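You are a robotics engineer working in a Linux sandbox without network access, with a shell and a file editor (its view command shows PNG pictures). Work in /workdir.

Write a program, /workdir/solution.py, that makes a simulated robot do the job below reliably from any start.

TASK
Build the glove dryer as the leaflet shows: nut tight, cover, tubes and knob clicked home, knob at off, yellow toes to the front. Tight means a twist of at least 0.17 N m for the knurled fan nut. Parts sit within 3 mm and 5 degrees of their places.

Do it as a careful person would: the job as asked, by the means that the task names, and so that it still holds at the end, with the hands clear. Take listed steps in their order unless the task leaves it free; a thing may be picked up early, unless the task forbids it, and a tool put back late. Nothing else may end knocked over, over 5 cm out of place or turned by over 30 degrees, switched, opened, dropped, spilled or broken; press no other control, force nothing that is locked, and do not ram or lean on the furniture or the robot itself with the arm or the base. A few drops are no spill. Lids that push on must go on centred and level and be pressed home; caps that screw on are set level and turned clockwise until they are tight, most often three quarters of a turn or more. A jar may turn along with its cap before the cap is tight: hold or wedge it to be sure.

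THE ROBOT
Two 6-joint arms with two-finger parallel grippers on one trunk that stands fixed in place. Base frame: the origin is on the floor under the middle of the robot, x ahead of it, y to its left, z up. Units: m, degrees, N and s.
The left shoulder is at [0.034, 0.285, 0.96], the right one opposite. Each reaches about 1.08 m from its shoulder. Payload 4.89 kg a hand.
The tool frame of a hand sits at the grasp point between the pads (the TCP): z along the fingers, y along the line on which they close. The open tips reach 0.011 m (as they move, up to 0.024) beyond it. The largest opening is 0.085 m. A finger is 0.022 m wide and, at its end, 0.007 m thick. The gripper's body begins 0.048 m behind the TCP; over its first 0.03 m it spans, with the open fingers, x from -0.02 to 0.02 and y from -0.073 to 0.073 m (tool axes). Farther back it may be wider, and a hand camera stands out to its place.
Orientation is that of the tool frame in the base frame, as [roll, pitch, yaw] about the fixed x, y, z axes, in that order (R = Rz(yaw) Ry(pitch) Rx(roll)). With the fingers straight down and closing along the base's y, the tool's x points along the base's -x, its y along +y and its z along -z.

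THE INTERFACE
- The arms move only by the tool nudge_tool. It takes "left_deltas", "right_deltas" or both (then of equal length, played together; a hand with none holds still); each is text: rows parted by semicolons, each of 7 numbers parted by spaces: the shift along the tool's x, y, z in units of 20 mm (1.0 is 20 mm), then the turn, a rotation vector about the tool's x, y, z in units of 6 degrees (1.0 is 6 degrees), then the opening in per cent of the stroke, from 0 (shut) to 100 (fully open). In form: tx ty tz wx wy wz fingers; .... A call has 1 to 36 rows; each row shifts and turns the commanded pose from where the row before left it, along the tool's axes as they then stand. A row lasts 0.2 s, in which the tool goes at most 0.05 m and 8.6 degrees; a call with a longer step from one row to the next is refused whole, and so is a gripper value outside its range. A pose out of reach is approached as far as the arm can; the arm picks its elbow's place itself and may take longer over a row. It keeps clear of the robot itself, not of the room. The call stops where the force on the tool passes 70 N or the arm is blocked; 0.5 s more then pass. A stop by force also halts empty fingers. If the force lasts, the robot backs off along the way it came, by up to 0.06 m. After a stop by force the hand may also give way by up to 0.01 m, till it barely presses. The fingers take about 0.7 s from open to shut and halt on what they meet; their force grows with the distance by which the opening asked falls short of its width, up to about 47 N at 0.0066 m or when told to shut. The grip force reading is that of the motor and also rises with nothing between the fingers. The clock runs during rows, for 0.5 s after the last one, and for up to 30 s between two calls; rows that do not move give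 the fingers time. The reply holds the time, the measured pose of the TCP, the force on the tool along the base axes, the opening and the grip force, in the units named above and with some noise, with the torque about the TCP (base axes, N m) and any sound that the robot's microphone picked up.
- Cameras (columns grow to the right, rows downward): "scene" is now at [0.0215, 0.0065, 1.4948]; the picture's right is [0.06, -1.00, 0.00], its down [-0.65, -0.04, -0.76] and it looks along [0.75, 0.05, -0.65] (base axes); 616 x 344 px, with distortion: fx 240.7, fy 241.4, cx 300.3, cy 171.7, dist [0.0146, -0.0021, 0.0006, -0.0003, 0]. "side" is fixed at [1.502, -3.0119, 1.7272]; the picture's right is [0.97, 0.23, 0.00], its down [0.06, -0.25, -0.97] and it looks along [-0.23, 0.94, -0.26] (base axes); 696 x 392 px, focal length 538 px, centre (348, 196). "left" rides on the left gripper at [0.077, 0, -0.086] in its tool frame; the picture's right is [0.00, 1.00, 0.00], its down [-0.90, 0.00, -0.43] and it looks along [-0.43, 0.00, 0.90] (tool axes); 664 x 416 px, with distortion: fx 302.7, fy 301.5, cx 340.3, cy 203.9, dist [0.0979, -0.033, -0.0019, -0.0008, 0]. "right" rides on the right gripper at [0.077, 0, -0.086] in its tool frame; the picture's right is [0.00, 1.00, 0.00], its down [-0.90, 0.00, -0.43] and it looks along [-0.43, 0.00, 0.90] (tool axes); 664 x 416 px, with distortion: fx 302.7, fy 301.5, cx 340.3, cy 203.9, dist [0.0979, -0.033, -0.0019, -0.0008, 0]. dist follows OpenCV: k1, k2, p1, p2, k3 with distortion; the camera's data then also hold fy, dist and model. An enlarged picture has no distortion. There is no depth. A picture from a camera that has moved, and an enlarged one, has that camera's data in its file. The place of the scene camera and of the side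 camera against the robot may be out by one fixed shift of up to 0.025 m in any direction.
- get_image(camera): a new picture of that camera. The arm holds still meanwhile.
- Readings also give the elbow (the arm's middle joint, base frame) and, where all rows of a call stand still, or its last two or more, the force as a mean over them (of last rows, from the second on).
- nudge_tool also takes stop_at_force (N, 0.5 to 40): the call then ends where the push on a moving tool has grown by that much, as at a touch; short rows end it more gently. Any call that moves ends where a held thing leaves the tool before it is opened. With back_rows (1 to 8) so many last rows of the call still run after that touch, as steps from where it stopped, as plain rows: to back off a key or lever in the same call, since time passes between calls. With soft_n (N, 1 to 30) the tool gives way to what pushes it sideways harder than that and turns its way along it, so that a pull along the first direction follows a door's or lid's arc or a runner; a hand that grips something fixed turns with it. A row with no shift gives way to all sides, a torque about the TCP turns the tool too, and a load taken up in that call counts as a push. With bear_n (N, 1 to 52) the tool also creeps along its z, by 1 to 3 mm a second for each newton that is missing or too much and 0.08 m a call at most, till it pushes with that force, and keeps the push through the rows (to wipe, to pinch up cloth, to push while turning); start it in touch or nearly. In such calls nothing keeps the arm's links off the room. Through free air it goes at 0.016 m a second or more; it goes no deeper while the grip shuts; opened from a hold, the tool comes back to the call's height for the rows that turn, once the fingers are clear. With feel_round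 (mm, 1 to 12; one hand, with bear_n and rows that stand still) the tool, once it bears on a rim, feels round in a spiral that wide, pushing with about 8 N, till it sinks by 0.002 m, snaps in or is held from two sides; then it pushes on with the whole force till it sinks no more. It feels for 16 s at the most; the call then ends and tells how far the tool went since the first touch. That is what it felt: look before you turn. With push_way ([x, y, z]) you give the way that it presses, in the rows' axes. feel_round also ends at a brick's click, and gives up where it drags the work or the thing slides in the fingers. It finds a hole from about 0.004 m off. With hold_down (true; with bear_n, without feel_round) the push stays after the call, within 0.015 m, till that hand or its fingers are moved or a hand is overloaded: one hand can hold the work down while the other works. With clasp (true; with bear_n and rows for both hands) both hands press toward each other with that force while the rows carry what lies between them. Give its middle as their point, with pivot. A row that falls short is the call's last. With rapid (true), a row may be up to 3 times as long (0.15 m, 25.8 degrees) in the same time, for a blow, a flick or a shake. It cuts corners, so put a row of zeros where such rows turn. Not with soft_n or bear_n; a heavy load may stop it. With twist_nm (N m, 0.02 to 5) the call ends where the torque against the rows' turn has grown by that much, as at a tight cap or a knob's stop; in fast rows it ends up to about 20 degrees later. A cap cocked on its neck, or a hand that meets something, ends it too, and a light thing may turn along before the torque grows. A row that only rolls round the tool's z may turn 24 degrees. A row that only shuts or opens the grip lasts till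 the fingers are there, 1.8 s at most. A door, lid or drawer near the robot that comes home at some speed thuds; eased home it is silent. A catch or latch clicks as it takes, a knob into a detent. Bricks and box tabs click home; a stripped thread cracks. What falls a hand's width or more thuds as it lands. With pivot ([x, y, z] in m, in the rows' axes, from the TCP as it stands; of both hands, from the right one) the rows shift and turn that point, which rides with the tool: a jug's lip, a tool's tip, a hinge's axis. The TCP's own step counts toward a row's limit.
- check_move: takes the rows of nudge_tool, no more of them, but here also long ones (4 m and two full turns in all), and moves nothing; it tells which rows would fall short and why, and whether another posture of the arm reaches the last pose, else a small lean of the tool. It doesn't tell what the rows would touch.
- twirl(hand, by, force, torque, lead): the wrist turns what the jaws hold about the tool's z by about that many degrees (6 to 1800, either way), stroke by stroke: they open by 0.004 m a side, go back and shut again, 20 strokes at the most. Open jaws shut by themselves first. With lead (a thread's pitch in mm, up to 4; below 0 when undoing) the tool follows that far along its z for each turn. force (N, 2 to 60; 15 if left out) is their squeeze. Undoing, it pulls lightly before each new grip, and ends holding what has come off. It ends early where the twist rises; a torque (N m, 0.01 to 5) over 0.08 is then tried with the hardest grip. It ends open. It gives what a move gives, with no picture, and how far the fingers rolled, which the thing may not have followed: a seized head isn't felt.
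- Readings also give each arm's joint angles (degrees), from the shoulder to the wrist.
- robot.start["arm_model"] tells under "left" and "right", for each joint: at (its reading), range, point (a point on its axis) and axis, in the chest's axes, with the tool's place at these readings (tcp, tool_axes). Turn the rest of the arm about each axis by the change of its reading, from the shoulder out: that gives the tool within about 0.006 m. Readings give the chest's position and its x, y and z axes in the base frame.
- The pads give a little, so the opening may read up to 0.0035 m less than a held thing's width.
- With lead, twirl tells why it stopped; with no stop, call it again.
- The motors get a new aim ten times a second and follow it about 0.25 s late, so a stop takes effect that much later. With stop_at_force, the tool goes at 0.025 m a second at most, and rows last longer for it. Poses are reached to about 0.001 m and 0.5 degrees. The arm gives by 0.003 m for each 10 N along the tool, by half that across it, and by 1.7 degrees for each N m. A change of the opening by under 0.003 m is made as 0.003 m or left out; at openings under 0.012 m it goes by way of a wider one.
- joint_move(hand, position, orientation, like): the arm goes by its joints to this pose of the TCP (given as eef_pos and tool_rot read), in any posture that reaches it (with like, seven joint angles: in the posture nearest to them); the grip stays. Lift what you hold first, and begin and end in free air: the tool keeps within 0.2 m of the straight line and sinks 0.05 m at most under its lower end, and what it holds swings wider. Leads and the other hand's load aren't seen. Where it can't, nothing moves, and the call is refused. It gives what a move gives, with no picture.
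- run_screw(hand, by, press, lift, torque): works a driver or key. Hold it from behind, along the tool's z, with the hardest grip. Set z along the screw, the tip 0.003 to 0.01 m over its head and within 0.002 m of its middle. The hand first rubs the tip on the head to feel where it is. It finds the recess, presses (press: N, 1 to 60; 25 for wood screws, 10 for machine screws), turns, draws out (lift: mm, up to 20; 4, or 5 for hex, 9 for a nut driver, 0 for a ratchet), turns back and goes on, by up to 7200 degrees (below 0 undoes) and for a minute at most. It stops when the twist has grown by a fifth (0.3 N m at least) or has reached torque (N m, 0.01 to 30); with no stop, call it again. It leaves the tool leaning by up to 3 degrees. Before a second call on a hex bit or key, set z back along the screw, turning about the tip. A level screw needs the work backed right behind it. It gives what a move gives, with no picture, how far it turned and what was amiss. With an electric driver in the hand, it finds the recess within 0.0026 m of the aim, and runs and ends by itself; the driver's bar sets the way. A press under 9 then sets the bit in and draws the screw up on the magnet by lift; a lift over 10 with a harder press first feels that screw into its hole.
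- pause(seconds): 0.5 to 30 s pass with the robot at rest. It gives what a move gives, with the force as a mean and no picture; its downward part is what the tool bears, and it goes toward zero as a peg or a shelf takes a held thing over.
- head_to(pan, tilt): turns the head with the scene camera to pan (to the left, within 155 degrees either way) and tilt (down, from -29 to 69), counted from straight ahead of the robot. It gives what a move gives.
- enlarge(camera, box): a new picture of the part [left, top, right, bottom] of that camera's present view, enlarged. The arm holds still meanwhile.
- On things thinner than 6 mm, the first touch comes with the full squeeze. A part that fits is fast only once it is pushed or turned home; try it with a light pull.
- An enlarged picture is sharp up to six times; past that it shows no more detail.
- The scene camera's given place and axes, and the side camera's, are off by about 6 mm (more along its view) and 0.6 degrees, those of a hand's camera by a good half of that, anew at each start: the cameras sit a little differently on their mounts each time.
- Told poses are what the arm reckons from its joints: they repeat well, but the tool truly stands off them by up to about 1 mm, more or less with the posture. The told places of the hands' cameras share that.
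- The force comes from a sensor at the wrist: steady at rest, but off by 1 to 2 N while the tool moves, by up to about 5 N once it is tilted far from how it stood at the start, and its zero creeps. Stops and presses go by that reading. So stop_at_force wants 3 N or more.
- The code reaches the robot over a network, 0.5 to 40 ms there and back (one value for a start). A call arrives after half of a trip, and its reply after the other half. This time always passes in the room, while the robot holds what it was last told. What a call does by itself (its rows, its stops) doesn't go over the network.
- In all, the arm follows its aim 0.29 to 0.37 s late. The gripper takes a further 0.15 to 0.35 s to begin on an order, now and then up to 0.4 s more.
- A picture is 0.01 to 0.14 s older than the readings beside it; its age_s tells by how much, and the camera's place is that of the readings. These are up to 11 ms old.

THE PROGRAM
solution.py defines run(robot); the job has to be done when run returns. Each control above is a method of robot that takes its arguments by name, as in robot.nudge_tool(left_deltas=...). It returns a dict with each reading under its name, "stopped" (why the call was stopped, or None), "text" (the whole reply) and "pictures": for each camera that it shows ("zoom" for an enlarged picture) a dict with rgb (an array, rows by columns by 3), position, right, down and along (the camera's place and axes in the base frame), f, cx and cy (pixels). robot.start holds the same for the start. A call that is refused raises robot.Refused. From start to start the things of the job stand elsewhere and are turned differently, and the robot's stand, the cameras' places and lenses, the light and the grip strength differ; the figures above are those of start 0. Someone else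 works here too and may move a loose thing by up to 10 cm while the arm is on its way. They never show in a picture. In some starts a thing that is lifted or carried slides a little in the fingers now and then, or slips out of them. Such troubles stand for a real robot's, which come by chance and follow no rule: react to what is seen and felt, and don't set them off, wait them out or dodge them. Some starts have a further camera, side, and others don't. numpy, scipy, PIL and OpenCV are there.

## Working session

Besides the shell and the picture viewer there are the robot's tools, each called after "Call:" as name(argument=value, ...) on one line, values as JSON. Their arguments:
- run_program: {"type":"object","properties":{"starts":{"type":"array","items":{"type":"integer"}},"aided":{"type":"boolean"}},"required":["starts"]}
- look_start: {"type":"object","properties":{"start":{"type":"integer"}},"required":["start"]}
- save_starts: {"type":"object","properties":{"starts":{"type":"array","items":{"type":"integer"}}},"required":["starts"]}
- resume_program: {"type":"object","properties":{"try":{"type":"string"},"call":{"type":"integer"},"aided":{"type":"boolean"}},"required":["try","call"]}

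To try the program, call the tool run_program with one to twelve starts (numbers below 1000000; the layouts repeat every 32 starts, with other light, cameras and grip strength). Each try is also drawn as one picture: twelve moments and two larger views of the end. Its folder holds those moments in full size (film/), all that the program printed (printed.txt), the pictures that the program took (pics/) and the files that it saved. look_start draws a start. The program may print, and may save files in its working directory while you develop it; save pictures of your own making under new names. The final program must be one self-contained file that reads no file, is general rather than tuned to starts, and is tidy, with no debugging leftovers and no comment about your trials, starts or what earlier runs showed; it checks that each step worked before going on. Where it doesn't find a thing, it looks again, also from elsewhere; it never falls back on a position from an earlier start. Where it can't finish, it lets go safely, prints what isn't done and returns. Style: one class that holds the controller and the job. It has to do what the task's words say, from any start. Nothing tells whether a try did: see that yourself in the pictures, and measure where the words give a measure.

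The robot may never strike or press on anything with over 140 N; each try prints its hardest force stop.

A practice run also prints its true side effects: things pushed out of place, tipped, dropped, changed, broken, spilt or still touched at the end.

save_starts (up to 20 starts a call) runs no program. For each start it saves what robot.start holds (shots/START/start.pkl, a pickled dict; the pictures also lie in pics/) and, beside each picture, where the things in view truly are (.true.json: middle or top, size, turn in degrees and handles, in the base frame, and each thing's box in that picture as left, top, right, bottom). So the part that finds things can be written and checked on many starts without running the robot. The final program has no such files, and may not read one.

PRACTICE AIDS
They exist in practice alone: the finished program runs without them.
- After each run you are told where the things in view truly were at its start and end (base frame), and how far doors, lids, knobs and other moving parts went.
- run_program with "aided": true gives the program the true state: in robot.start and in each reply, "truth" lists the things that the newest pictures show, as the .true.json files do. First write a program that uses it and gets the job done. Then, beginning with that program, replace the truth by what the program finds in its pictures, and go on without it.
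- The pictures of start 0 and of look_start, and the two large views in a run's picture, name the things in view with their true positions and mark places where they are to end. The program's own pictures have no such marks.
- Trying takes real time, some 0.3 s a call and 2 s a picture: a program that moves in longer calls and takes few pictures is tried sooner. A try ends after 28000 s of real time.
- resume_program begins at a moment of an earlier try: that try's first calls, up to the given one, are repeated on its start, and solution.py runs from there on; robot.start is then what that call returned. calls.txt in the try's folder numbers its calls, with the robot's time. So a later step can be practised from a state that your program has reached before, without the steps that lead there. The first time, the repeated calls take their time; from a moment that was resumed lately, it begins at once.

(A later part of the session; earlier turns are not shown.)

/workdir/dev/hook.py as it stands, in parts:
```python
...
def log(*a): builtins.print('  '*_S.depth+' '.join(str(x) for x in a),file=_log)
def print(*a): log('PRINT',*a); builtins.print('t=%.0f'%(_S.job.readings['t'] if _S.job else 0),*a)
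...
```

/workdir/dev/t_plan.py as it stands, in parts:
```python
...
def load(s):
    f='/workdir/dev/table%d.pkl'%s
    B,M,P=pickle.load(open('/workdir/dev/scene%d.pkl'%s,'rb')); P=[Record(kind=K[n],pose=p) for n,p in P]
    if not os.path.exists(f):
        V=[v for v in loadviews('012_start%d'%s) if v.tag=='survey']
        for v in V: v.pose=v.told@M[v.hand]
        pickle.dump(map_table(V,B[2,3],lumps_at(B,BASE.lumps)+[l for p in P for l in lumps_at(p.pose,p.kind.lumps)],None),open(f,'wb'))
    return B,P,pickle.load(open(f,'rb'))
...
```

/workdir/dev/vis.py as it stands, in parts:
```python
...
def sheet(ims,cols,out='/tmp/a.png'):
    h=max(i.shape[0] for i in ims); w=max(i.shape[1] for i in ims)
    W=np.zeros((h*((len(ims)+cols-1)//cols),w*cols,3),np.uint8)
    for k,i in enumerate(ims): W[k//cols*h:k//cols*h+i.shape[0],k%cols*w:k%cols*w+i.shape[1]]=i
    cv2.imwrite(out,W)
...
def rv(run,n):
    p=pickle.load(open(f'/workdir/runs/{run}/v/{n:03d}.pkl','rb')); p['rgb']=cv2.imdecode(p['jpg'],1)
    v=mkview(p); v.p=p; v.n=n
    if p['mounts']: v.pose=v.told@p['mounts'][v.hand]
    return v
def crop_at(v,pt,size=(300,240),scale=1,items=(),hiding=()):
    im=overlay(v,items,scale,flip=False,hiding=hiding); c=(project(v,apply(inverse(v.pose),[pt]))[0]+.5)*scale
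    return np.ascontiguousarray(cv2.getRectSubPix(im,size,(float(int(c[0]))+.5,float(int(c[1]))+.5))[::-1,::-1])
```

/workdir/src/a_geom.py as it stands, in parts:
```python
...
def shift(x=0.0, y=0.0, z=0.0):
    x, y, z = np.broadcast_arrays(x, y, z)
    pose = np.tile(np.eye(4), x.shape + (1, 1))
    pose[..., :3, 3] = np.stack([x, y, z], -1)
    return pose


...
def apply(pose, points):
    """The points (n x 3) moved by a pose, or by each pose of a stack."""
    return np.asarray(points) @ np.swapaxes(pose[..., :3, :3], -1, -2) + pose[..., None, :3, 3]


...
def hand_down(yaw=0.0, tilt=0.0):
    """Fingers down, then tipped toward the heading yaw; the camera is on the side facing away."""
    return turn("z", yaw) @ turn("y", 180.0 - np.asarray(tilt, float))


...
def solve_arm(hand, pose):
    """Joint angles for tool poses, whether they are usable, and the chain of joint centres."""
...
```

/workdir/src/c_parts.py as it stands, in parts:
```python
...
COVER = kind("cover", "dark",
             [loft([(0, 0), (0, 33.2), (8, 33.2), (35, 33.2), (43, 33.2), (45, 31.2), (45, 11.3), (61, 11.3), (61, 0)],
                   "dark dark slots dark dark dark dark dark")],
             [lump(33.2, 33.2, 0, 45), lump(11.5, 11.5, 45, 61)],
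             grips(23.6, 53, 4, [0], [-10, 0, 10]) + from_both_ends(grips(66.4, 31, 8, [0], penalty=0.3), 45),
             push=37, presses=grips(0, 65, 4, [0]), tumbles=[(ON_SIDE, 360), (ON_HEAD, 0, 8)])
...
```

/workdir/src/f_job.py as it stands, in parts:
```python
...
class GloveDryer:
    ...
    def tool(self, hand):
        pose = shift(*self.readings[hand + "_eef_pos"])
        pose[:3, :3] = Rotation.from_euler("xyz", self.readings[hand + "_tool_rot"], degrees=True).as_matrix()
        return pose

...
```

```bash
cd /workdir && cat src/e_plan.py
```

```text
# --------------------------------------------------------------------------------------
# Planning grips and routes. A scene has the map of the table and the lumps that stand on it.
# --------------------------------------------------------------------------------------

CLUTTER_HEIGHT, LEAFLET_HEIGHT, LEAFLET_LEAN = 0.065, 0.31, 0.2
ARM_RADIUS, MOVE_COST = 0.058, 2.5


def room_at(scene, points, radii=0.0):
    """The room between balls and the things on the table. Unknown clutter never quite rules a place out."""
    height = points[..., 2] - scene.table.height
    leaflet = np.maximum(cell_values(scene.table.leaflet, points) + LEAFLET_LEAN * height, height - LEAFLET_HEIGHT)
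    clutter = np.maximum(cell_values(scene.table.clutter, points), height - CLUTTER_HEIGHT)
    return np.minimum(np.minimum(distance_to(scene.lumps, points), leaflet) - radii, np.maximum(clutter - radii, 3 * MM))


def clearances(scene, tools, chains, balls):
    """For each tool pose the room left round the finger ends, and round the rest of the hand and arm."""
    forearm = [share * chains[:, 0] + (1 - share) * chains[:, 1] for share in (0.2, 0.4, 0.7)]
    centres = np.concatenate([apply(tools, balls[..., :3]), chains, np.stack(forearm, 1)], 1)
    radii = np.concatenate([np.broadcast_to(balls[..., 3], (len(tools), balls.shape[-2])),
                            np.full((len(tools), 7), ARM_RADIUS)], 1)
    over_table = centres[..., 2] - radii - scene.table.height
    # The finger ends may come closer to what is under them than to what is beside them.
    centres[:, :FINGER_BALLS, 2] += 5 * MM
    room = room_at(scene, centres, radii)
    fingers = np.where(over_table[:, :FINGER_BALLS] > 0.5 * MM, room[:, :FINGER_BALLS], 0)
    return fingers.min(1), np.minimum(room, over_table)[:, FINGER_BALLS:].min(1)


def shortfall(values, enough, scale):
    return (np.maximum(enough - values, 0) / scale) ** 2


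def tool_costs(scene, hand, tools, holds, lift, slack=0.0):
    """How awkward it is to come to each tool pose with its grip and to lift from there.

    The cost is infinite where the arm does not reach, or where the hand lacks more room than slack.
    """
    backs = np.reshape([(0, grip.clear / 2, grip.clear, grip.back) for grip in holds], (-1, 4)).T
    stations = np.concatenate([[shift(0, 0, lift) @ tools], tools @ shift(0, 0, -backs)])
    joints, usable, chains = solve_arm(hand, stations)
    costs, usable = np.full(len(tools), np.inf), np.flatnonzero(usable[:-1].all(0))
    if len(usable):
        balls, joints = np.stack([holds[k].balls for k in usable]), joints[0, usable]
        fingers, body = np.min([clearances(scene, at[usable], chain[usable], balls) for at, chain in zip(stations, chains)], 0)
        elbow, bend, roll = joints[:, 2], np.abs(joints[:, 4] - 90), np.abs(joints[:, 5])
        cost = (((180 - lean(tools[usable])) / 35) ** 2 + shortfall(elbow, 28, 12) + shortfall(elbow, 12, 3)
                + 0.001 * roll + shortfall(-roll, -150, 25) + shortfall(-bend, -45, 15)
                + shortfall(fingers, 7 * MM, 2.5 * MM) + shortfall(body, 18 * MM, 7 * MM))
        costs[usable] = np.where((fingers + slack > 1.5 * MM) & (body + slack > 2 * MM), cost, np.inf)
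    return costs


def grip_costs(scene, hand, part_kind, holds, poses, lift, as_it_is=False):
    """For each pose of a part and each grip: how awkward it is, and which of the part's spins suits it best."""
    alike = poses[:, None] @ part_kind.spins[:1 if as_it_is else None]
    grip_poses = np.stack([grip.pose for grip in holds])
    jaws_slope, fingers_slope = (alike[..., 2, :3] @ grip_poses[:, :3, axis].T for axis in (1, 2))
    costs = np.full(jaws_slope.shape, np.inf)
    sensible = np.argwhere((np.abs(jaws_slope) < (0.9 if as_it_is else 0.4)) & (fingers_slope < -0.15))
    for first in range(0, len(sensible), 2000):
        pose, spin, grip = sensible[first:first + 2000].T
        tools = alike[pose, spin] @ grip_poses[grip]
        costs[pose, spin, grip] = tool_costs(scene, hand, tools, [holds[k] for k in grip], lift)
        # A flat part is hard to locate from a camera that sees it edge-on.
        if part_kind.mesh.centre[2] < 10 * MM:
            costs[pose, spin, grip] += shortfall(tools[:, 2, :3] @ CAMERA_MOUNT[:3, 3], 0.06, 0.03)
    return costs.min(1), costs.argmin(1)


def options(scene, part_kind, poses, lift=0.014, holds=None):
    """grip_costs for these holds or all of a kind's grips, with the left hand and then with the right one."""
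    holds = holds or part_kind.grips
    both = [grip_costs(scene, hand, part_kind, holds, poses, lift) for hand in HANDS]
    costs, spins = (np.concatenate(halves, 1) for halves in zip(*both))
    return Record(poses=poses, costs=costs + [grip.penalty for grip in holds * 2], spins=spins)


def pick_cost(scene, part_kind, pose):
    return options(scene, part_kind, pose[None]).costs.min()


def best_hold(scene, part_kind, holds, poses, lift):
    """The hand and grip that suit a part best at all of these poses, and its first pose spun to suit; or None."""
    found = options(scene, part_kind, np.stack(poses), lift, holds)
    choice = np.argmin(found.costs.sum(0))
    if np.isinf(found.costs[:, choice]).any():
        return None
    return HANDS[choice // len(holds)], holds[choice % len(holds)], poses[0] @ part_kind.spins[found.spins[0, choice]]


def site_options(scene, place, base):
    found = options(scene, place.kind, (base @ place.pose)[None], place.travel + 5 * MM)
    if place.kind is NUT:
        found.costs[:, [lean(grip.pose) < 177 for grip in NUT.grips * 2]] = np.inf
    return found


def rest_like(part_kind, pose):
    """The way to rest that a part has at this pose."""
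    return rest_on(part_kind.mesh, shift(*-pose[:3, 3]) @ pose, 360)


def resting_places(scene, part_kind, rest, count):
    """Poses in that rest on free spots of the table that both arms reach as well as may be."""
    points = grid_points(scene.table.height + 0.01)[::4, ::4].reshape(-1, 3)
    room = np.minimum(room_at(scene, points), cell_values(scene.table.edge, points))
    room -= norm(apply(rest.pose, part_kind.mesh.corners)[:, :2]).max()
    farther = np.maximum(*(norm((points - shoulder_of(hand))[:, :2]) for hand in HANDS))
    worth = np.where(room > 0.012, 3 * np.minimum(room, 0.06) - np.maximum(farther, 0.78), -np.inf)
    spots = []
    while len(spots) < count and np.isfinite(worth.max()):
        spots.append(shift(*points[np.argmax(worth), :2], scene.table.height))
        worth[norm(points - spots[-1][:3, 3]) < 0.07] = -np.inf
    return (np.reshape(spots, (-1, 1, 4, 4)) @ turn("z", np.arange(0, rest.period or 1, 30)) @ rest.pose).reshape(-1, 4, 4)


def plan_move(scene, part, place, base, by_way_of_table=False):
    """The first move on the easiest way to bring a part to its place: straight there, or to a new grip."""
    part_kind = part.kind
    states = [options(scene, part_kind, part.pose[None], part.lift), site_options(scene, place, base)]
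    least = states[0].costs.min() + states[1].costs.min() + MOVE_COST
    move = first_move(part_kind, states, by_way_of_table)
    for rest, count in zip(part_kind.rests[:3], (6, 3, 3)):
        if move.cost > least + MOVE_COST * (1 if rest is part_kind.rests[0] else 1.8) and abs(lean(rest.pose) - 180) > 1:
            states.append(options(scene, part_kind, resting_places(scene, part_kind, rest, count)))
            move = first_move(part_kind, states, by_way_of_table)
    move.part, move.place = part, place if move.final else None
    return move


def first_move(part_kind, states, by_way_of_table):
    """The first link of the cheapest chain of grips that leads from the first state to the second."""
    poses, costs, spins = (np.concatenate([vars(state)[name] for state in states]) for name in ("poses", "costs", "spins"))
    shared = costs[:, np.isfinite(costs).sum(0) > 1]
    links = np.array([(row + shared).min(1, initial=np.inf) for row in shared]) + MOVE_COST
    links[:, 0] = np.inf
    if by_way_of_table:
        links[0, 1] = np.inf
    to_go = np.where(np.arange(len(costs)) == 1, 0, np.inf)
    for _ in range(3):
        to_go = np.minimum(to_go, (links + to_go).min(1))
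    target = np.argmin(links[0] + to_go)
    choice = np.argmin(costs[0] + costs[target])
    hand, grip = divmod(choice, len(part_kind.grips))
    start, end = (poses[state] @ part_kind.spins[spins[state, choice]] for state in (0, target))
    cost = links[0, target] + to_go[target]
    return Record(cost=cost, effort=costs[0, choice] if np.isfinite(cost) else cost, hand=HANDS[hand],
                  grip=part_kind.grips[grip], start=start, end=end, final=target == 1)


def lattice(*axes):
    return np.array(list(itertools.product(*axes)), float)


def pinches(part, hand, near=None):
    """Grips by the finger ends on any two opposite sides of a part, also askew, as far as that hand reaches.

    They are sought coarsely all round, or finely near one of them.
    """
    mesh, found = part.kind.mesh, []
    points, normals = surface_points(mesh, np.arange(len(mesh.areas)), 2500)
    middle = apply(part.pose, [mesh.centre])[0]
    if near:
        ways = near.way + lattice((-7, 0, 7), (-3, -1, 2), (-9, 0, 9))
        grid = near.tip + lattice(range(-6, 7, 3), range(-4, 5, 2)) * MM
    else:
        ways = lattice(range(-45, 31, 15), range(25, 56, 5), (0, 167, 193))
        grid = lattice(range(-60, 61, 6), range(-60, 25, 4)) * MM
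    for yaw, tilt, roll in ways:
        frame = shift(*middle) @ hand_down(heading(middle - shoulder_of(hand)) + yaw, tilt) @ turn("z", roll)
        tips = grid[solve_arm(hand, frame @ shift(grid[:, 0], 0, grid[:, 1] - 25 * MM))[1]]
        frame = inverse(part.pose) @ frame
        x, y, z = apply(inverse(frame), points).T
        for tip_x, tip_z in tips:
            between = np.flatnonzero((np.abs(x - tip_x) < 8 * MM) & (np.abs(z - tip_z + 18 * MM) < 15 * MM))
            if len(between) < 25:
                continue
            low, high = y[between].min(), y[between].max()
            first, second = (between[np.abs(y[between] - end) < 1.2 * MM] for end in (low, high))
            inward, outward = -unit(normals[first].mean(0)), unit(normals[second].mean(0))
            across = unit(inward + outward)
            taper, skew = np.degrees(np.arccos(np.clip([inward @ outward, across @ frame[:3, 1]], -1, 1)))
            if taper < 35 and skew < 33 and high - low < STROKE - 12 * MM:
                width = min((points[second].mean(0) - points[first].mean(0)) @ across, high - low)
                found.append(Record(pose=frame @ shift(tip_x, (low + high) / 2, tip_z - finger_reach(width)), width=width,
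                                    opening=min(round(high - low + PLAY + skew / 3 * MM, 3), STROKE),
                                    squeeze=part.kind.grips[0].squeeze, way=(yaw, tilt, roll), tip=(tip_x, tip_z),
                                    penalty=3 + (skew / 20) ** 2 + (taper / 15) ** 2 + shortfall(len(between), 120, 60)))
    return [grip for grip in found if clears_part(fitted(grip, mesh), part.kind.lumps)]


def pinch_costs(scene, part, hand, holds, slack=0.0):
    tools = part.pose @ np.reshape([grip.pose for grip in holds], (-1, 4, 4))
    return tool_costs(scene, hand, tools, holds, part.lift, slack) + [grip.penalty for grip in holds]


def good_pinches(scene, part, hand):
    """The finely sought pinches round those that nearly or really fit into the scene."""
    holds, seeds = pinches(part, hand), {}
    costs = pinch_costs(scene, part, hand, holds, 6 * MM)
    for k in np.argsort(costs)[:np.isfinite(costs).sum()]:
        seeds.setdefault(holds[k].way, holds[k])
    return [grip for seed in list(seeds.values())[:4] for grip in [seed, *pinches(part, hand, seed)]]


def plan_fetch(scene, part):
    """A move that brings a part which is too far away for a proper grip to a nearer spot of the table."""
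    ends, best = resting_places(scene, part.kind, rest_like(part.kind, part.pose), 4), Record(cost=np.inf)
    for hand in HANDS:
        holds = good_pinches(scene, part, hand)
        efforts = pinch_costs(scene, part, hand, holds)
        for k in np.argsort(efforts)[:5]:
            costs = efforts[k] + tool_costs(scene, hand, ends @ holds[k].pose, [holds[k]] * len(ends), part.lift) + 2 * MOVE_COST
            if costs.min(initial=np.inf) < best.cost:
                best = Record(cost=costs.min(), effort=efforts[k], hand=hand, grip=holds[k], part=part,
                              start=part.pose, end=ends[np.argmin(costs)], place=None)
    return best


def raised(hand, pose, height, pull=0.0):
    """The pose lifted to that height and drawn toward the shoulder, by more if the reach calls for it."""
    inward = unit((shoulder_of(hand) - pose[:3, 3])[:2])
    pulls = pull + np.arange(0, 0.3, 0.004)
    poses = shift(pulls * inward[0], pulls * inward[1], max(height - pose[2, 3], 0)) @ pose
    return poses[np.argmax(solve_arm(hand, poses)[0][:, 2] > 12)]


def plan_route(scene, hand, start, goal, opening, cargo):
    """Poses to pass from start to goal, and the least room on the way.

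    cargo are points of a held part, which is carried low and kept over the table.
    """
    balls = hand_balls(opening)

    def room_along(tools):
        _, usable, chains = solve_arm(hand, tools)
        room = np.minimum(*clearances(scene, tools, chains, balls))
        if len(cargo):
            points = apply(tools, cargo)
            room = np.minimum(room, np.minimum(room_at(scene, points), points[..., 2] - scene.table.height).min(1))
        usable[[0, -1]] = True
        return np.where(usable, room, -1.0)

    routes = [[start, goal]] + [
        [start, raised(hand, start, scene.table.height + height, pull), raised(hand, goal, scene.table.height + height, pull), goal]
        for height in (0.12, 0.17, 0.22, 0.28, 0.34, 0.42)[0 if len(cargo) else 2:] for pull in (0.0, 0.07, 0.2)]
    best = None
    for route in routes:
        legs = [(first, second) for first, second in zip(route, route[1:]) if not np.allclose(first, second)]
        tools = np.concatenate([start[None]] + [
            blend(hand, *leg, np.linspace(0, 1, 2 + int(leg_length(hand, *leg) / 0.015))[1:]) for leg in legs])
        room = room_along(tools)
        gone = np.r_[0, np.cumsum(norm(np.diff(tools[:, :3, 3], axis=0)))]
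        wanted = np.minimum(0.03, np.minimum(room[0] + 0.25 * gone, room[-1] + 0.25 * (gone[-1] - gone)))
        inland = cell_values(scene.table.edge, tools[:, :3, 3])
        overhang = shortfall(inland, min(0.08, inland[0], inland[-1]), 0.025).max() if len(cargo) else 0
        cost = gone[-1] + 0.05 * len(legs) + 0.1 * (shortfall(room, wanted, 5 * MM).max() + min(overhang, 8)) + 5 * (room.min() < 0)
        if best is None or cost < best.cost:
            best = Record(cost=cost, vias=route[1:-1], room=(room - np.minimum(wanted, 0)).min())
        if np.all(room >= np.maximum(wanted - 1 * MM, 0)) and overhang < 0.3:
            break
    return best


def leg_length(hand, start, end):
    """How far the hand's outer parts travel between two poses."""
    turns = np.abs(np.subtract(*solve_arm(hand, np.stack([start, end]))[0][:, 3:])).sum()
    return norm(end[:3, 3] - start[:3, 3]) + 0.08 * np.radians(turns)


def outer_points(part_kind, pose):
    """A few points that span a part, for keeping it clear while it is carried."""
    ways = turn("z", np.arange(0, 360, 45))[:, :3, 0]
    points = []
    for place, (half_x, half_y, half_z, rounding) in lumps_at(pose, part_kind.lumps):
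        round_about = np.sign(ways.round(3)) * [half_x - rounding, half_y - rounding, 0] + rounding * ways
        points += [apply(place, round_about + [0, 0, z]) for z in np.linspace(-half_z, half_z, 2 + int(half_z / 0.025))]
    return np.concatenate(points)
```

```bash
cd /workdir && cat > dev/falls.py <<'E'
import re,glob,pickle,numpy as np,sys
N={'glove dryer base':'base','knurled fan nut':'fan nut','air filter':'filter','fan cover':'cover','timer knob':'knob','scent cartridge':'cartridge','seal collar':'collar','short air tube':'short tube','long air tube':'long tube'}
for f in sorted(glob.glob('runs/01[6-9]_start*/log.txt')+glob.glob('runs/02*_start*/log.txt')):
    L=open(f).read().splitlines()
    for i,l in enumerate(L):
        m=re.match(r'PRINT trying again, as the (.*) slipped',l)
        if not m: continue
        kind=m.group(1)
        j=max(k for k in range(i) if re.match(r' *#\d+',L[k]))
        p=re.search(r'<([-\d.]+) ([-\d.]+) ([-\d.]+) l(\d+)',L[j]); tool=np.array([float(x) for x in p.groups()[:3]])
        k=max(k for k in range(i) if L[k].startswith('next_move'))
        mv=re.findall(r'<([-\d.]+) ([-\d.]+) ([-\d.]+) l(\d+)',L[k]); mv=np.array(mv,float)
        foot=tool[2]-mv[1,2]
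        # next listing of parts
        try: t=next(k for k in range(i,len(L)) if re.match(r' *base <',L[k]))
        except StopIteration: continue
        prev=[k for k in range(i) if re.match(r' *base <',L[k])][-1]
        def parts(t):
            out=[]
            for l in L[t+1:]:
                q=re.match(r' *\[(.*?) <([-\d.]+) ([-\d.]+) ([-\d.]+) l(\d+)',l)
                if not q: break
                if q.group(1)==kind: out.append([float(x) for x in q.groups()[1:]])
            return np.array(out).reshape(-1,4)
        a,b=parts(prev),parts(t)
        new=[r for r in b if not len(a) or np.hypot(*(a[:,:2]-r[:2]).T).min()>0.006]
        d=['(%.2f %.2f %.3f l%d) %.0fmm'%(*r,1e3*np.hypot(*(r[:2]-tool[:2]))) for r in new]
        print(f[5:17],'%-12s'%kind,'at %.2f %.2f up %3.0f'%(*tool[:2],foot*1e3),'l%d'%mv[0,3],'L' if 'left the tool' in L[j] else '-','->',d or 'GONE/same')
E
python3 dev/falls.py
```

```text
016_start131 collar       at 0.92 -0.08 up  96 l0 - -> GONE/same
016_start131 collar       at 0.82 -0.06 up 126 l0 - -> GONE/same
016_start157 collar       at 0.72 0.08 up  45 l0 - -> GONE/same
017_start136 collar       at 0.80 0.08 up  14 l0 - -> ['(0.74 0.08 0.740 l0) 58mm']
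017_start150 fan nut      at 0.67 -0.00 up 120 l0 L -> ['(0.68 0.00 0.739 l0) 13mm']
017_start151 collar       at 0.79 0.04 up  14 l0 - -> ['(0.73 0.12 0.739 l0) 100mm', '(0.73 0.45 0.739 l0) 420mm']
017_start155 collar       at 0.66 0.14 up  13 l0 - -> ['(0.70 0.05 0.740 l0) 104mm']
018_start140 collar       at 0.71 0.32 up  14 l0 - -> ['(0.72 0.38 0.739 l0) 70mm']
018_start141 cover        at 0.75 -0.22 up 171 l0 L -> ['(0.66 -0.38 0.800 l177) 180mm']
018_start141 cover        at 0.64 0.09 up  86 l0 - -> GONE/same
018_start151 filter       at 0.77 -0.13 up 152 l0 L -> ['(0.74 -0.06 0.739 l0) 76mm']
018_start151 short tube   at 0.74 -0.08 up 188 l90 L -> ['(0.63 -0.02 0.757 l90) 121mm']
018_start154 filter       at 0.86 -0.07 up 160 l0 - -> ['(0.99 0.49 0.739 l0) 572mm']
019_start177 collar       at 0.80 0.22 up 146 l0 L -> ['(0.81 0.26 0.739 l0) 49mm']
019_start180 short tube   at 0.77 0.17 up 106 l90 L -> ['(0.60 0.30 0.758 l90) 212mm']
019_start185 cover        at 0.79 -0.24 up 220 l0 L -> ['(0.74 -0.26 0.783 l179) 50mm']
019_start185 collar       at 0.77 0.03 up  89 l0 L -> ['(0.80 0.05 0.740 l0) 36mm']
019_start187 collar       at 0.97 -0.00 up  70 l0 - -> GONE/same
019_start188 fan nut      at 0.86 -0.19 up 150 l0 - -> ['(0.86 -0.19 0.821 l2) 6mm']
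019_start188 fan nut      at 0.86 -0.19 up  67 l0 - -> GONE/same
019_start190 long tube    at 0.70 0.12 up 134 l90 L -> ['(0.76 0.03 0.757 l90) 115mm']
019_start190 boot nozzle  at 0.76 0.28 up 175 l0 - -> ['(0.88 0.23 0.799 l180) 133mm']
020_start192 glove nozzle at 0.72 -0.43 up 145 l0 L -> GONE/same
020_start195 fan nut      at 0.67 -0.02 up 120 l0 L -> ['(0.69 -0.07 0.739 l0) 47mm']
020_start195 cartridge    at 0.72 -0.17 up 765 l0 L -> GONE/same
020_start195 boot nozzle  at 0.79 0.16 up  72 l0 L -> ['(0.88 0.10 0.760 l88) 111mm']
020_start196 collar       at 0.73 0.08 up  96 l0 L -> ['(0.73 0.09 0.739 l0) 2mm']
020_start197 boot nozzle  at 0.94 -0.06 up 248 l0 - -> ['(0.88 0.23 0.799 l180) 299mm']
020_start198 short tube   at 0.99 -0.08 up 113 l0 L -> ['(0.87 -0.03 0.756 l90) 132mm']
020_start203 collar       at 0.76 0.01 up 196 l0 L -> ['(0.73 0.06 0.739 l0) 57mm']
020_start203 boot nozzle  at 0.85 -0.41 up 142 l0 L -> ['(0.66 -0.35 0.762 l89) 198mm']
020_start220 collar       at 0.79 -0.30 up 156 l0 - -> ['(0.80 -0.30 0.823 l17) 12mm']
```

```bash
cd /workdir && for s in 193 196; do f=runs/020_start$s/log.txt; n=$(grep -n "PRINT" $f | head -1 | cut -d: -f1); sed -n "$((n-16)),$((n))p" $f | cut -c1-230; grep -A14 "take_stock" $f | grep -m3 "\[cover"; echo; done; f=runs/020_start196/log.txt; n=$(grep -n "arm met" $f | head -1 | cut -d: -f1); sed -n "$((n-14)),$((n+4))p" $f | cut -c1-260
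```

```text
  park(left)
    plan_route() = route(room 42 cost 0.77 ) 
    #120 t337  L17 <0.4193 0.4484 1.1207 l180 h-180> w72.0/72.0 g0 F[-1  0  0]  
  plan_route() = route(room 54 cost 0.51 ) 
  #121 t340  R11 <0.7221 -0.2075 0.8708 l170 h180> w37.7/37.6 g0 F[0 0 0]  
  look_at_part(right, [cover <0.7353 -0.2069 0.7385 l0 h-0>])
    see [view53] fit(sup 0.64 match 0.91 seen 161 vals [ 1.6  0.2  0.  -0.   0.   0.   1.6])
    now [cover <0.7369 -0.2066 0.7385 l0 h-0>] est-true [ 0.9  0.4 -1. ] yaw -0.0
  #123 t341  R1 <0.7314 -0.2077 0.8294 l170 h180> w37.7/37.6 g0 F[0 1 0]  
  #124 t343  R4 <0.7345 -0.2076 0.8115 l170 h180> w37.7/37.6 g0 F[0 0 0] {'stop_at_force': 6} 
  #125 t344  R3 <0.7345 -0.2076 0.8115 l170 h180> w0.0/0.0 g31 F[0 1 0]  
  #126 t346  R3 <0.7345 -0.2076 0.8115 l170 h180> w38.0/37.6 g0 F[-1  1 -1]  
  #127 t348  R3 <0.7345 -0.2076 0.8114 l170 h180> w0.0/0.0 g31 F[0 0 0]  
  #128 t350  R3 <0.7345 -0.2076 0.8115 l170 h180> w38.0/37.6 g0 F[0 0 0]  
  #129 t352  R3 <0.7345 -0.2076 0.8114 l170 h180> w0.0/0.0 g31 F[0 0 0]  
  #130 t354  R3 <0.7345 -0.2076 0.8115 l170 h180> w38.0/37.6 g0 F[-1  0  0]  
PRINT trying again, as the fingers did not close on the cover as they should

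  park(left)
    plan_route() = route(room 40 cost 0.83 ) 
    #118 t325  L18 <0.4199 0.4490 1.1187 l180 h180> w72.5/72.0 g0 F[0 0 0]  
  plan_route() = route(room 54 cost 0.49 ) 
  #119 t328  R10 <0.7034 -0.2286 0.8699 l170 h-180> w38.9/37.6 g0 F[0 0 0]  
  look_at_part(right, [cover <0.7177 -0.2275 0.7388 l0 h0>])
    see [view53] fit(sup 0.61 match 0.84 seen 156 vals [ 0.8 -0.1  0.  -0.   0.   0.   1.1])
    now [cover <0.7185 -0.2276 0.7388 l0 h0>] est-true [ 0.5  0.4 -0.7] yaw 0.0
  #121 t329  R1 <0.7112 -0.2276 0.8288 l170 h180> w38.9/37.6 g0 F[0 1 0]  
  #122 t330  R4 <0.7152 -0.2275 0.8121 l170 h180> w38.9/37.6 g0 F[0 0 0] {'stop_at_force': 6} 
  #123 t332  R3 <0.7152 -0.2275 0.8119 l170 h-180> w0.0/0.0 g32 F[1 0 0]  
  #124 t334  R3 <0.7152 -0.2275 0.8119 l170 h-180> w38.1/37.6 g0 F[1 0 0]  
  #125 t336  R3 <0.7152 -0.2275 0.8119 l170 h-180> w0.0/0.0 g32 F[1 0 0]  
  #126 t338  R3 <0.7152 -0.2275 0.8119 l170 h-180> w38.1/37.6 g0 F[1 0 0]  
  #127 t340  R3 <0.7152 -0.2275 0.8119 l170 h-180> w0.0/0.0 g32 F[1 0 0]  
  #128 t341  R3 <0.7152 -0.2275 0.8119 l170 h-180> w38.1/37.6 g0 F[1 0 0]  
PRINT trying again, as the fingers did not close on the cover as they should

    plan_route() = route(room 5 cost 0.08 ) 
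    #466 t866  L2 <0.8303 -0.2538 0.8905 l100 h157> w34.8/0.0 g40 F[ 0  2 -1] {'stop_at_force': 6} 
    #467 t868  L15 <0.8305 -0.2546 0.8814 l100 h157> w34.8/0.0 g39 F[-1  2 -2] {'stop_at_force': 4} STOP stopped in row 8 (left hand): the force on the tool changed by as much as was asked; the commanded pose now lies on the row's line, as far along as th
    #468 t876  L3 <0.8290 -0.2525 0.8716 l98 h164> w34.8/0.0 g40 F[-1  2  0] {'bear_n': 10, 'feel_round': 4} STOP stopped in row 3 (left hand): it sank and bears again, or is held from two sides; the commanded pose is now the measured one
    #469 t877  L5 <0.8289 -0.2526 0.8714 l98 h164> w34.8/0.0 g40 F[-2  2  7] {'bear_n': 7.4} 
    #470 t879  L5 <0.8284 -0.2525 0.8710 l98 h164> w34.8/0.0 g40 F[ 0  2 12] {'bear_n': 14.8} 
    #471 t880  L5 <0.8292 -0.2533 0.8711 l97 h164> w34.8/0.0 g40 F[-3  5  0] {'bear_n': 22.2} STOP stopped in row 4 (left hand): the arm was blocked (forearm on something outside); the commanded pose is now the measured one
    #472 t882  L5 <0.8301 -0.2538 0.8732 l97 h165> w34.8/0.0 g40 F[-4  6 -2] {'bear_n': 29.6} STOP stopped in row 4 (left hand): the arm was blocked (forearm on something outside); the commanded pose is now the measured one
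    #473 t883  L5 <0.8306 -0.2537 0.8781 l96 h170> w34.8/0.0 g40 F[-6  8  0] {'bear_n': 37.0} STOP stopped in row 4 (left hand): the arm was blocked (forearm on something outside); the commanded pose is now the measured one
    #474 t885  L6 <0.8313 -0.2541 0.8793 l96 h170> w34.8/0.0 g40 F[-1  3 -2] {'bear_n': 3} 
  SEAT short tube True miss [ 0.1 -0.  10.5] tilt 80 fast False
  let_go()
    #475 t886  L3 <0.8311 -0.2544 0.8818 l95 h174> w50.3/50.0 g0 F[ 0  2 -2]  
    #476 t887  L5 <0.8285 -0.2516 0.8832 l95 h175> w50.3/50.0 g0 F[ 0  2 -2]  STOP stopped in row 3 (left hand): the arm was blocked (forearm on something outside); the commanded pose is now the measured one
PRINT trying again, as the arm met something
free_hands()
  #477 t890  L5 <0.7830 -0.2325 0.8875 l95 h175> w50.3/50.0 g0 F[ 0  2 -1] {'stop_at_force': 15} 
survey()
  park(left)
```

```bash
cd /workdir && cat src/a_geom.py | sed -n 60,146p; cat dev/vis.py | head -50; f=runs/020_start196/log.txt; n=$(grep -n "arm met" $f | head -1 | cut -d: -f1); sed -n "$((n-45)),$((n-14))p" $f | cut -c1-300
```

```text
def dot(first, second):
    return (first * second).sum(-1)


def wrap(degrees, period=360.0):
    return (degrees + period / 2) % period - period / 2


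def heading(vector):
    return np.degrees(np.arctan2(vector[..., 1], vector[..., 0]))


def lean(pose):
    """The angle between a pose's z axis and the vertical."""
    return np.degrees(np.arccos(np.clip(pose[..., 2, 2], -1, 1)))


def hand_down(yaw=0.0, tilt=0.0):
    """Fingers down, then tipped toward the heading yaw; the camera is on the side facing away."""
    return turn("z", yaw) @ turn("y", 180.0 - np.asarray(tilt, float))


# --------------------------------------------------------------------------------------
# The arms. The left one is the mirror image of the right one.
# --------------------------------------------------------------------------------------

ARM_ROOT = np.array([0.06, -0.42, 0.96])
UPPER_ARM, FOREARM, WRIST_ASIDE, WRIST_AHEAD, HAND_LENGTH = 0.425, 0.392, 0.134, 0.0998, 0.2422
JOINT_LOW = np.array([-100.0, -60.0, 6.0, -40.0, 22.0, -171.0])
JOINT_HIGH = np.array([100.0, 105.0, 150.0, 265.0, 158.0, 171.0])
MIRROR = np.diag([1.0, -1.0, 1.0, 1.0])
UP = np.array([0.0, 0.0, 1.0])


def as_right_arm(hand, pose):
    return MIRROR @ pose @ MIRROR if hand == "left" else pose


def shoulder_of(hand):
    return as_right_arm(hand, shift(*ARM_ROOT))[:3, 3]


def arm_plane(point, aside):
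    """Swing angle and axes of the arm's plane when the point lies so far to the side of it."""
    offset = point - ARM_ROOT
    swing = np.arctan2(offset[..., 1], offset[..., 0]) - np.arcsin(
        np.clip(aside / np.maximum(norm(offset[..., :2]), 1e-6), -1, 1))
    ahead = np.stack([np.cos(swing), np.sin(swing), 0 * swing], -1)
    return swing, ahead, np.cross(UP, ahead)


def solve_arm(hand, pose):
    """Joint angles for tool poses, whether they are usable, and the chain of joint centres."""
    pose = as_right_arm(hand, pose)
    tool_x, tool_z = pose[..., :3, 0], pose[..., :3, 2]
    wrist3 = pose[..., :3, 3] - HAND_LENGTH * tool_z
    swing, ahead, left = arm_plane(wrist3, WRIST_ASIDE)
    bend = np.arccos(np.clip(dot(tool_z, left), -1, 1))
    pitch = np.arctan2(dot(tool_z, ahead), -tool_z[..., 2])
    link = np.cos(pitch)[..., None] * ahead + np.sin(pitch)[..., None] * UP
    roll = np.arctan2(dot(np.cross(-link, tool_x), tool_z), dot(-link, tool_x))
    wrist2 = wrist3 - WRIST_AHEAD * link
    wrist1 = wrist2 - WRIST_ASIDE * left
    out, high = dot(wrist1 - ARM_ROOT, ahead), wrist1[..., 2] - ARM_ROOT[2]
    cosine = (out ** 2 + high ** 2 - UPPER_ARM ** 2 - FOREARM ** 2) / (2 * UPPER_ARM * FOREARM)
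    elbow = np.arccos(np.clip(cosine, -1, 1))
    shoulder = np.arctan2(out, high) - np.arctan2(FOREARM * np.sin(elbow),
                                                  UPPER_ARM + FOREARM * np.cos(elbow))
    joints = np.degrees(np.stack([swing, shoulder, elbow, shoulder + elbow + pitch, bend, roll], -1))
    usable = ((joints > JOINT_LOW) & (joints < JOINT_HIGH)).all(-1)
    middle = ARM_ROOT + UPPER_ARM * (np.sin(shoulder)[..., None] * ahead + np.cos(shoulder)[..., None] * UP)
    chain = np.stack([middle, wrist1, wrist2, wrist3], -2)
    return joints, usable, chain * [1, -1, 1] if hand == "left" else chain


def blend(hand, start, end, shares):
    """Tool poses on the straight line from start to end, the wrist's joints turning evenly."""
    ends = np.stack([start, end])
    joints = solve_arm(hand, ends)[0]
    wrists = np.stack([joints[:, 3] - joints[:, 1] - joints[:, 2], joints[:, 4], joints[:, 5]], -1)
    values = np.hstack([as_right_arm(hand, ends)[:, :3, 3], wrists])
    x, y, z, pitch, bend, roll = (values[0] + np.outer(shares, values[1] - values[0])).T
    swing = arm_plane(np.stack([x, y, z], -1), WRIST_ASIDE + HAND_LENGTH * np.cos(np.radians(bend)))[0]
    poses = shift(x, y, z) @ hand_down(np.degrees(swing), pitch) @ turn("x", bend - 90) @ turn("z", roll)
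    return as_right_arm(hand, poses)
import pickle,json,sys,time,glob
import os
os.environ['OMP_NUM_THREADS']='1'; os.environ['OPENBLAS_NUM_THREADS']='1'
for _f in sorted(glob.glob('/workdir/src/[a-f]_*.py')): exec(compile(open(_f).read(),_f,'exec'))
np.set_printoptions(suppress=True,linewidth=170,precision=4)
def mkview(p):
    v=make_view(p,p['hand'],p['tool'],p['width']); v.tag=p.get('tag'); v.width=p['width']; v.truth=p.get('truth'); v.rgb=v.pyramid[1]
    if 'pose' in p: v.pose=p['pose']
    return v
def loadviews(d): return [mkview(p) for p in pickle.load(open(f'/workdir/runs/{d}/views.pkl','rb'))]
def overlay(view,items,scale=1,count=900,crop=None,flip=True,hiding=()):
    im=cv2.resize(np.ascontiguousarray(view.rgb[...,::-1]),None,fx=scale,fy=scale,interpolation=cv2.INTER_CUBIC)
    allp=[]
    for mesh,pose in items:
        T=inverse(view.pose)@pose
        if apply(T,mesh.corners)[:,2].max()<0.02: continue
        p,n=outline(mesh,T,view,count,screens_in(view,hiding))
        px=(project(view,apply(T,p))+0.5)*scale-0.5; allp.append(px)
        for u,v in np.rint(px).astype(int): im[v,u]=(255,0,255)
    if crop:
        c=np.vstack(allp[:1]) if allp and len(allp[0]) else np.array([view.size*scale/2]); c=(c.min(0)+c.max(0))/2; im=cv2.getRectSubPix(im,crop,(float(int(c[0]))+.5,float(int(c[1]))+.5))
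    return np.ascontiguousarray(im[::-1,::-1]) if flip else im
def label(im,t): cv2.putText(im,t,(2,13),0,.45,(255,255,255),3); cv2.putText(im,t,(2,13),0,.45,(0,0,0),1); return im
def sheet(ims,cols,out='/tmp/a.png'):
    h=max(i.shape[0] for i in ims); w=max(i.shape[1] for i in ims)
    W=np.zeros((h*((len(ims)+cols-1)//cols),w*cols,3),np.uint8)
    for k,i in enumerate(ims): W[k//cols*h:k//cols*h+i.shape[0],k%cols*w:k%cols*w+i.shape[1]]=i
    cv2.imwrite(out,W)
def truth(s):
    th={}
    for f in glob.glob(f'/workdir/shots/{s%32}/pics/*.true.json'):
        for t in json.load(open(f))['things']: th[(t['name'],tuple(t['centre']))]=t
    return list(th.values())
NAMES={'glove dryer base':BASE,'fan':FAN,'knurled fan nut':NUT,'air filter':FILTER,'fan cover':COVER,'timer knob':KNOB,'scent cartridge':CARTRIDGE,'seal collar':COLLAR,'short air tube':SHORT_TUBE,'long air tube':LONG_TUBE,'glove nozzle':GLOVE,'boot nozzle':BOOT}
WANTED=[s.kind for st in leaflet_steps() for s in st]
K={k.name:k for k in WANTED}
def rv(run,n):
    p=pickle.load(open(f'/workdir/runs/{run}/v/{n:03d}.pkl','rb')); p['rgb']=cv2.imdecode(p['jpg'],1)
    v=mkview(p); v.p=p; v.n=n
    if p['mounts']: v.pose=v.told@p['mounts'][v.hand]
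    return v
def crop_at(v,pt,size=(300,240),scale=1,items=(),hiding=()):
    im=overlay(v,items,scale,flip=False,hiding=hiding); c=(project(v,apply(inverse(v.pose),[pt]))[0]+.5)*scale
    return np.ascontiguousarray(cv2.getRectSubPix(im,size,(float(int(c[0]))+.5,float(int(c[1]))+.5))[::-1,::-1])
    #451 t837  R3 <0.9412 -0.2604 0.9339 l130 h-173> w50.0/50.0 g0 F[-1  1  0]  
    #452 t839  R6 <0.8914 -0.2672 0.9747 l129 h-173> w50.0/50.0 g0 F[-1  1  0]  
secure([long tube <0.0950 0.0550 0.0730 l0 h0>])
  base [view155] fit(sup 0.58 match 0.83 seen 170 vals [-0.7  0.8  0.   0.  -0.  -0.6  0. ]) est-true [-0.   1.6 -1.2] yaw -0.1
  find_at_place() = fit(sup 0.75 match 0.93 seen 93 vals [ 0.1 -0.5  1.2  0.2  0.  -0.   0.2] beside 0.5 above 1.2 lean 0.2 turned 0.0) 
    AT long tube [155] est-true [ 0.1  0.2 -0. ] yaw 0.0
next_move([4]) = MOVE(short tube left <0.9744 0.0283 0.7567 l90 h7> tool<0.9642 0.0838 0.7692 l162 h-86> w36 -> <0.8420 -0.2580 0.8118 l0 h-23> tool<0.8301 -0.2529 0.8681 l100 h157> cost 8.3 site) cpu 1.0
pick(MOVE(short tube left <0.9744 0.0283 0.7567 l90 h7> tool<0.9642 0.0838 0.7692 l162 h-86> w36 -> <0.8420 -0.2580 0.8118 l0 h-23> tool<0.8301 -0.2529 0.8681 l100 h157> cost 8.3 site))
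  park(right)
    plan_route() = route(room 35 cost 0.58 ) 
    #454 t843  R12 <0.4184 -0.4484 1.1199 l180 h-180> w50.0/50.0 g0 F[ 0  0 -1]  
    #455 t844  R1 <0.4209 -0.4496 1.1203 l180 h180> w50.0/50.0 g0 F[0 0 0]  
  plan_route() = route(room 42 cost 0.75 ) 
  #456 t848  L16 <0.9481 0.0925 0.8270 l162 h-86> w49.6/50.0 g0 F[0 0 0]  
  look_at_part(left, [short tube <0.9744 0.0283 0.7567 l90 h7>])
    see [view156] fit(sup 0.75 match 0.90 seen 75 vals [-0.7  0.1  0.  -0.  -0.  -0.   0.3])
    now [short tube <0.9737 0.0284 0.7567 l90 h7>] truth-
  #458 t849  L1 <0.9545 0.0886 0.8032 l162 h-86> w49.6/50.0 g0 F[-1  0  0]  
  #459 t852  L8 <0.9639 0.0843 0.7702 l162 h-85> w49.6/50.0 g0 F[-1  0  0] {'stop_at_force': 6} 
  #460 t854  L3 <0.9640 0.0842 0.7704 l162 h-85> w34.8/0.0 g40 F[-1  0  2]  
  #461 t856  L4 <0.9636 0.0836 0.7829 l162 h-85> w34.8/0.0 g40 F[-1  0 -1] {'stop_at_force': 8} 
install([short tube <0.1100 -0.0520 0.0730 l0 h0>], <0.8420 -0.2580 0.8118 l0 h-23>)
  bring_over(<0.8420 -0.2580 0.8118 l0 h-23>, 0.053)
    plan_route() = route(room 13 cost 0.85 <0.9485 0.0894 1.0188 l162 h-86> <0.8292 -0.2525 1.0188 l100 h157>) 
    #462 t858  L10 <0.9475 0.0890 1.0186 l162 h-85> w34.8/0.0 g40 F[ 0  0 -1]  
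    #463 t863  L19 <0.8281 -0.2526 1.0183 l100 h156> w34.8/0.0 g40 F[ 0  2 -2]  
    #464 t864  L4 <0.8282 -0.2526 0.9208 l100 h156> w34.8/0.0 g40 F[ 0  2 -2]  
    find_in_hand() = fit(sup 0.76 match 0.99 seen 59 vals [-0.1 -0.4 -0.5  0.1  0.3  0.   0.5]) 
       <0.8407 -0.2583 0.8638 l0 h-23> moved [-0.3 -0.4 -0.5  0.1  0.3  0. ] truth-
  base [view157] fit(sup 0.49 match 0.68 seen 148 vals [ 1.2 -1.4  0.  -0.  -0.   0.4  0. ]) est-true [ 1.2  0.1 -1.2] yaw 0.2
  insert([short tube <0.1100 -0.0520 0.0730 l0 h0>], <0.8312 -0.2541 0.8688 l100 h158>)
    plan_route() = route(room 5 cost 0.08 ) 
```

```bash
cd /workdir && cat > /tmp/x.py <<'E'
exec(open('/workdir/dev/vis.py').read())
for tilt,z in((80,.8688),(82,.8711),(83,.8711),(85,.883)):
    T=shift(.829,-.2526,z)@hand_down(-22,tilt)
    j,u,c=solve_arm('left',T); print(tilt,j,u); print(c)
ims=[]
for run in('020_start193','020_start196'):
    v=rv(run,53); pose=[p for n,p in v.p['parts'] if n=='cover'][0]
    ims.append(crop_at(v,apply(pose,[[0,0,.04]])[0],(400,400),2,[]))
    ims.append(crop_at(v,apply(pose,[[0,0,.04]])[0],(400,400),2,[(COVER.mesh,pose)]))
sheet(ims,4)
E
python3 /tmp/x.py; ls runs/020_start196/; grep -n "^ *#47[0-7]\|^47[0-7]" runs/020_start196/calls.txt | cut -c1-200 | head
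```

```text
80 [ 37.1526  85.3621  32.2494 197.259  104.917    2.6923] True
[[ 0.3976  0.1642  0.9944]
 [ 0.6745 -0.0456  0.8127]
 [ 0.5936 -0.1524  0.8127]
 [ 0.6078 -0.1632  0.9109]]
82 [ 37.1777  86.6904  30.3953 198.8005 105.0265   2.1621] True
[[ 0.3981  0.1636  0.9845]
 [ 0.6761 -0.0473  0.806 ]
 [ 0.5952 -0.1541  0.806 ]
 [ 0.6066 -0.1628  0.9048]]
83 [ 37.1882  87.5438  29.2323 199.5255 105.0723   1.8949] True
[[ 0.3983  0.1634  0.9782]
 [ 0.6771 -0.0482  0.8016]
 [ 0.5961 -0.1549  0.8016]
 [ 0.6061 -0.1625  0.9006]]
85 [ 37.2051  87.8554  28.0382 200.7132 105.1458   1.357 ] True
[[ 0.3983  0.1632  0.9759]
 [ 0.6791 -0.05    0.8047]
 [ 0.5981 -0.1568  0.8047]
 [ 0.6053 -0.1622  0.9041]]
calls.txt
film
film.png
log.txt
pics
printed.txt
solution.py
v
470:470 879.0 s nudge_tool
471:471 880.4 s nudge_tool
472:472 881.6 s nudge_tool
473:473 882.9 s nudge_tool
474:474 884.7 s nudge_tool
475:475 886.4 s nudge_tool
476:476 887.3 s nudge_tool
477:477 889.9 s nudge_tool
```

View /tmp/a.png

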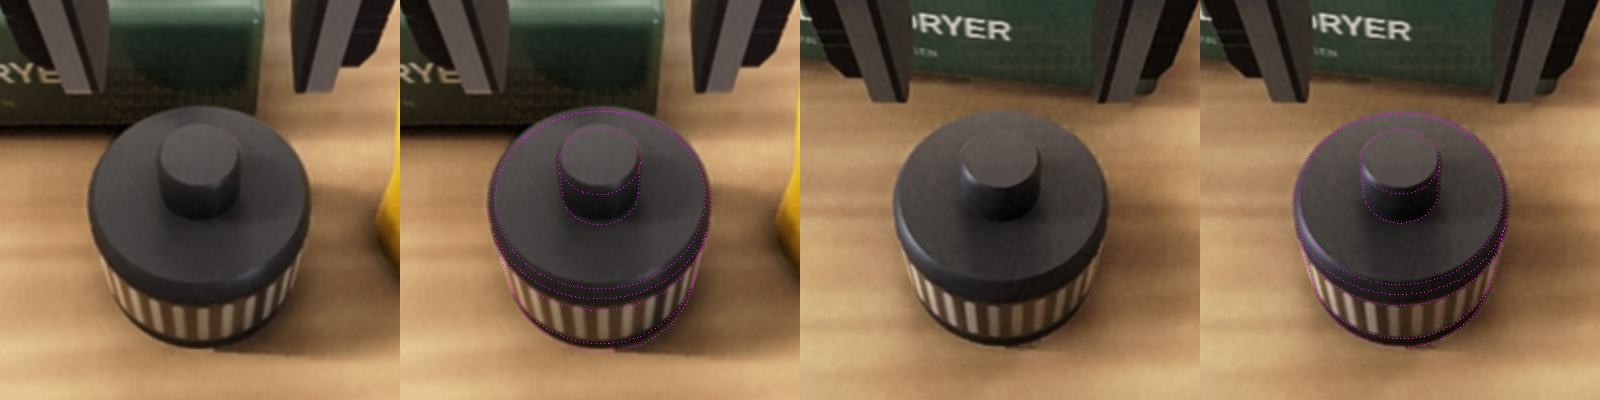

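```bash
cd /workdir && for s in 193 196; do grep "^ *\[cover" runs/020_start$s/log.txt; done; cat > /tmp/x.py <<'E'
import glob,pickle,numpy as np
for run in ('020_start193','020_start196'):
    for n in (52,53,54,55,56,57,58):
        p=pickle.load(open(f'/workdir/runs/{run}/v/{n:03d}.pkl','rb'))
        print(run,n,[(t['centre']) for t in p['truth'] if t['name']=='fan cover'])
E
python3 /tmp/x.py; python3 -c "
import pickle;d=pickle.load(open('/workdir/shots/4/start.pkl','rb'));print(d['arm_model']['left'])"
```

```text
     [cover <0.7353 -0.2069 0.7385 l0 h-0>] 0.52 est-true [-0.7  0.1 -1. ] yaw -0.0
     [cover <0.7411 -0.1176 0.7385 l0 h-0>] 0.43 est-true [ 0.1  1.4 -1. ] yaw -0.0
     [cover <0.7177 -0.2275 0.7388 l0 h0>] 0.59 est-true [-0.3  0.5 -0.7] yaw 0.0
     [cover <0.7040 -0.1371 0.7388 l0 h0>] 0.58 est-true [-0.   0.9 -0.7] yaw 0.0
020_start193 52 [[0.736, -0.207, 0.77]]
020_start193 53 [[0.736, -0.207, 0.77]]
020_start193 54 [[0.741, -0.119, 0.77]]
020_start193 55 [[0.741, -0.119, 0.77]]
020_start193 56 [[0.741, -0.119, 0.77]]
020_start193 57 [[0.741, -0.119, 0.77]]
020_start193 58 [[0.741, -0.119, 0.77]]
020_start196 52 [[0.718, -0.228, 0.77]]
020_start196 53 [[0.718, -0.228, 0.77]]
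020_start196 54 [[0.704, -0.138, 0.77]]
020_start196 55 [[0.704, -0.138, 0.77]]
020_start196 56 [[0.704, -0.138, 0.77]]
020_start196 57 [[0.704, -0.138, 0.77]]
020_start196 58 [[0.704, -0.138, 0.77]]
{'at': [9.25, 15.84, 0.0, 90.74, 106.58, 89.97, 9.22], 'range': [[-170.0, 170.0], [-95.0, 112.0], [0.0, 0.0], [2.0, 164.0], [-66.0, 273.0], [-170.0, 170.0], [-175.0, 175.0]], 'point': [[0.06, 0.42, 0.0], [0.0378, 0.2838, 0.0], [0.0378, 0.2838, 0.0], [0.1734, 0.3945, 0.4089], [0.5442, 0.3341, 0.297], [0.5238, 0.2087, 0.297], [0.6225, 0.1926, 0.197]], 'axis': [[0.0, 0.0, -1.0], [0.1607, 0.987, 0.0], [0.0, 0.0, 0.0], [0.1607, 0.987, 0.0], [-0.1607, -0.987, 0.0], [0.987, -0.1607, 0.0], [0.0001, 0.0004, 1.0]], 'slides': [False, False, False, False, False, False, False], 'tcp': [0.6225, 0.1926, 0.0549], 'tool_axes': [[-1.0, 0.0004, 0.0001], [0.0004, 1.0, -0.0004], [-0.0001, -0.0004, -1.0]]}
```

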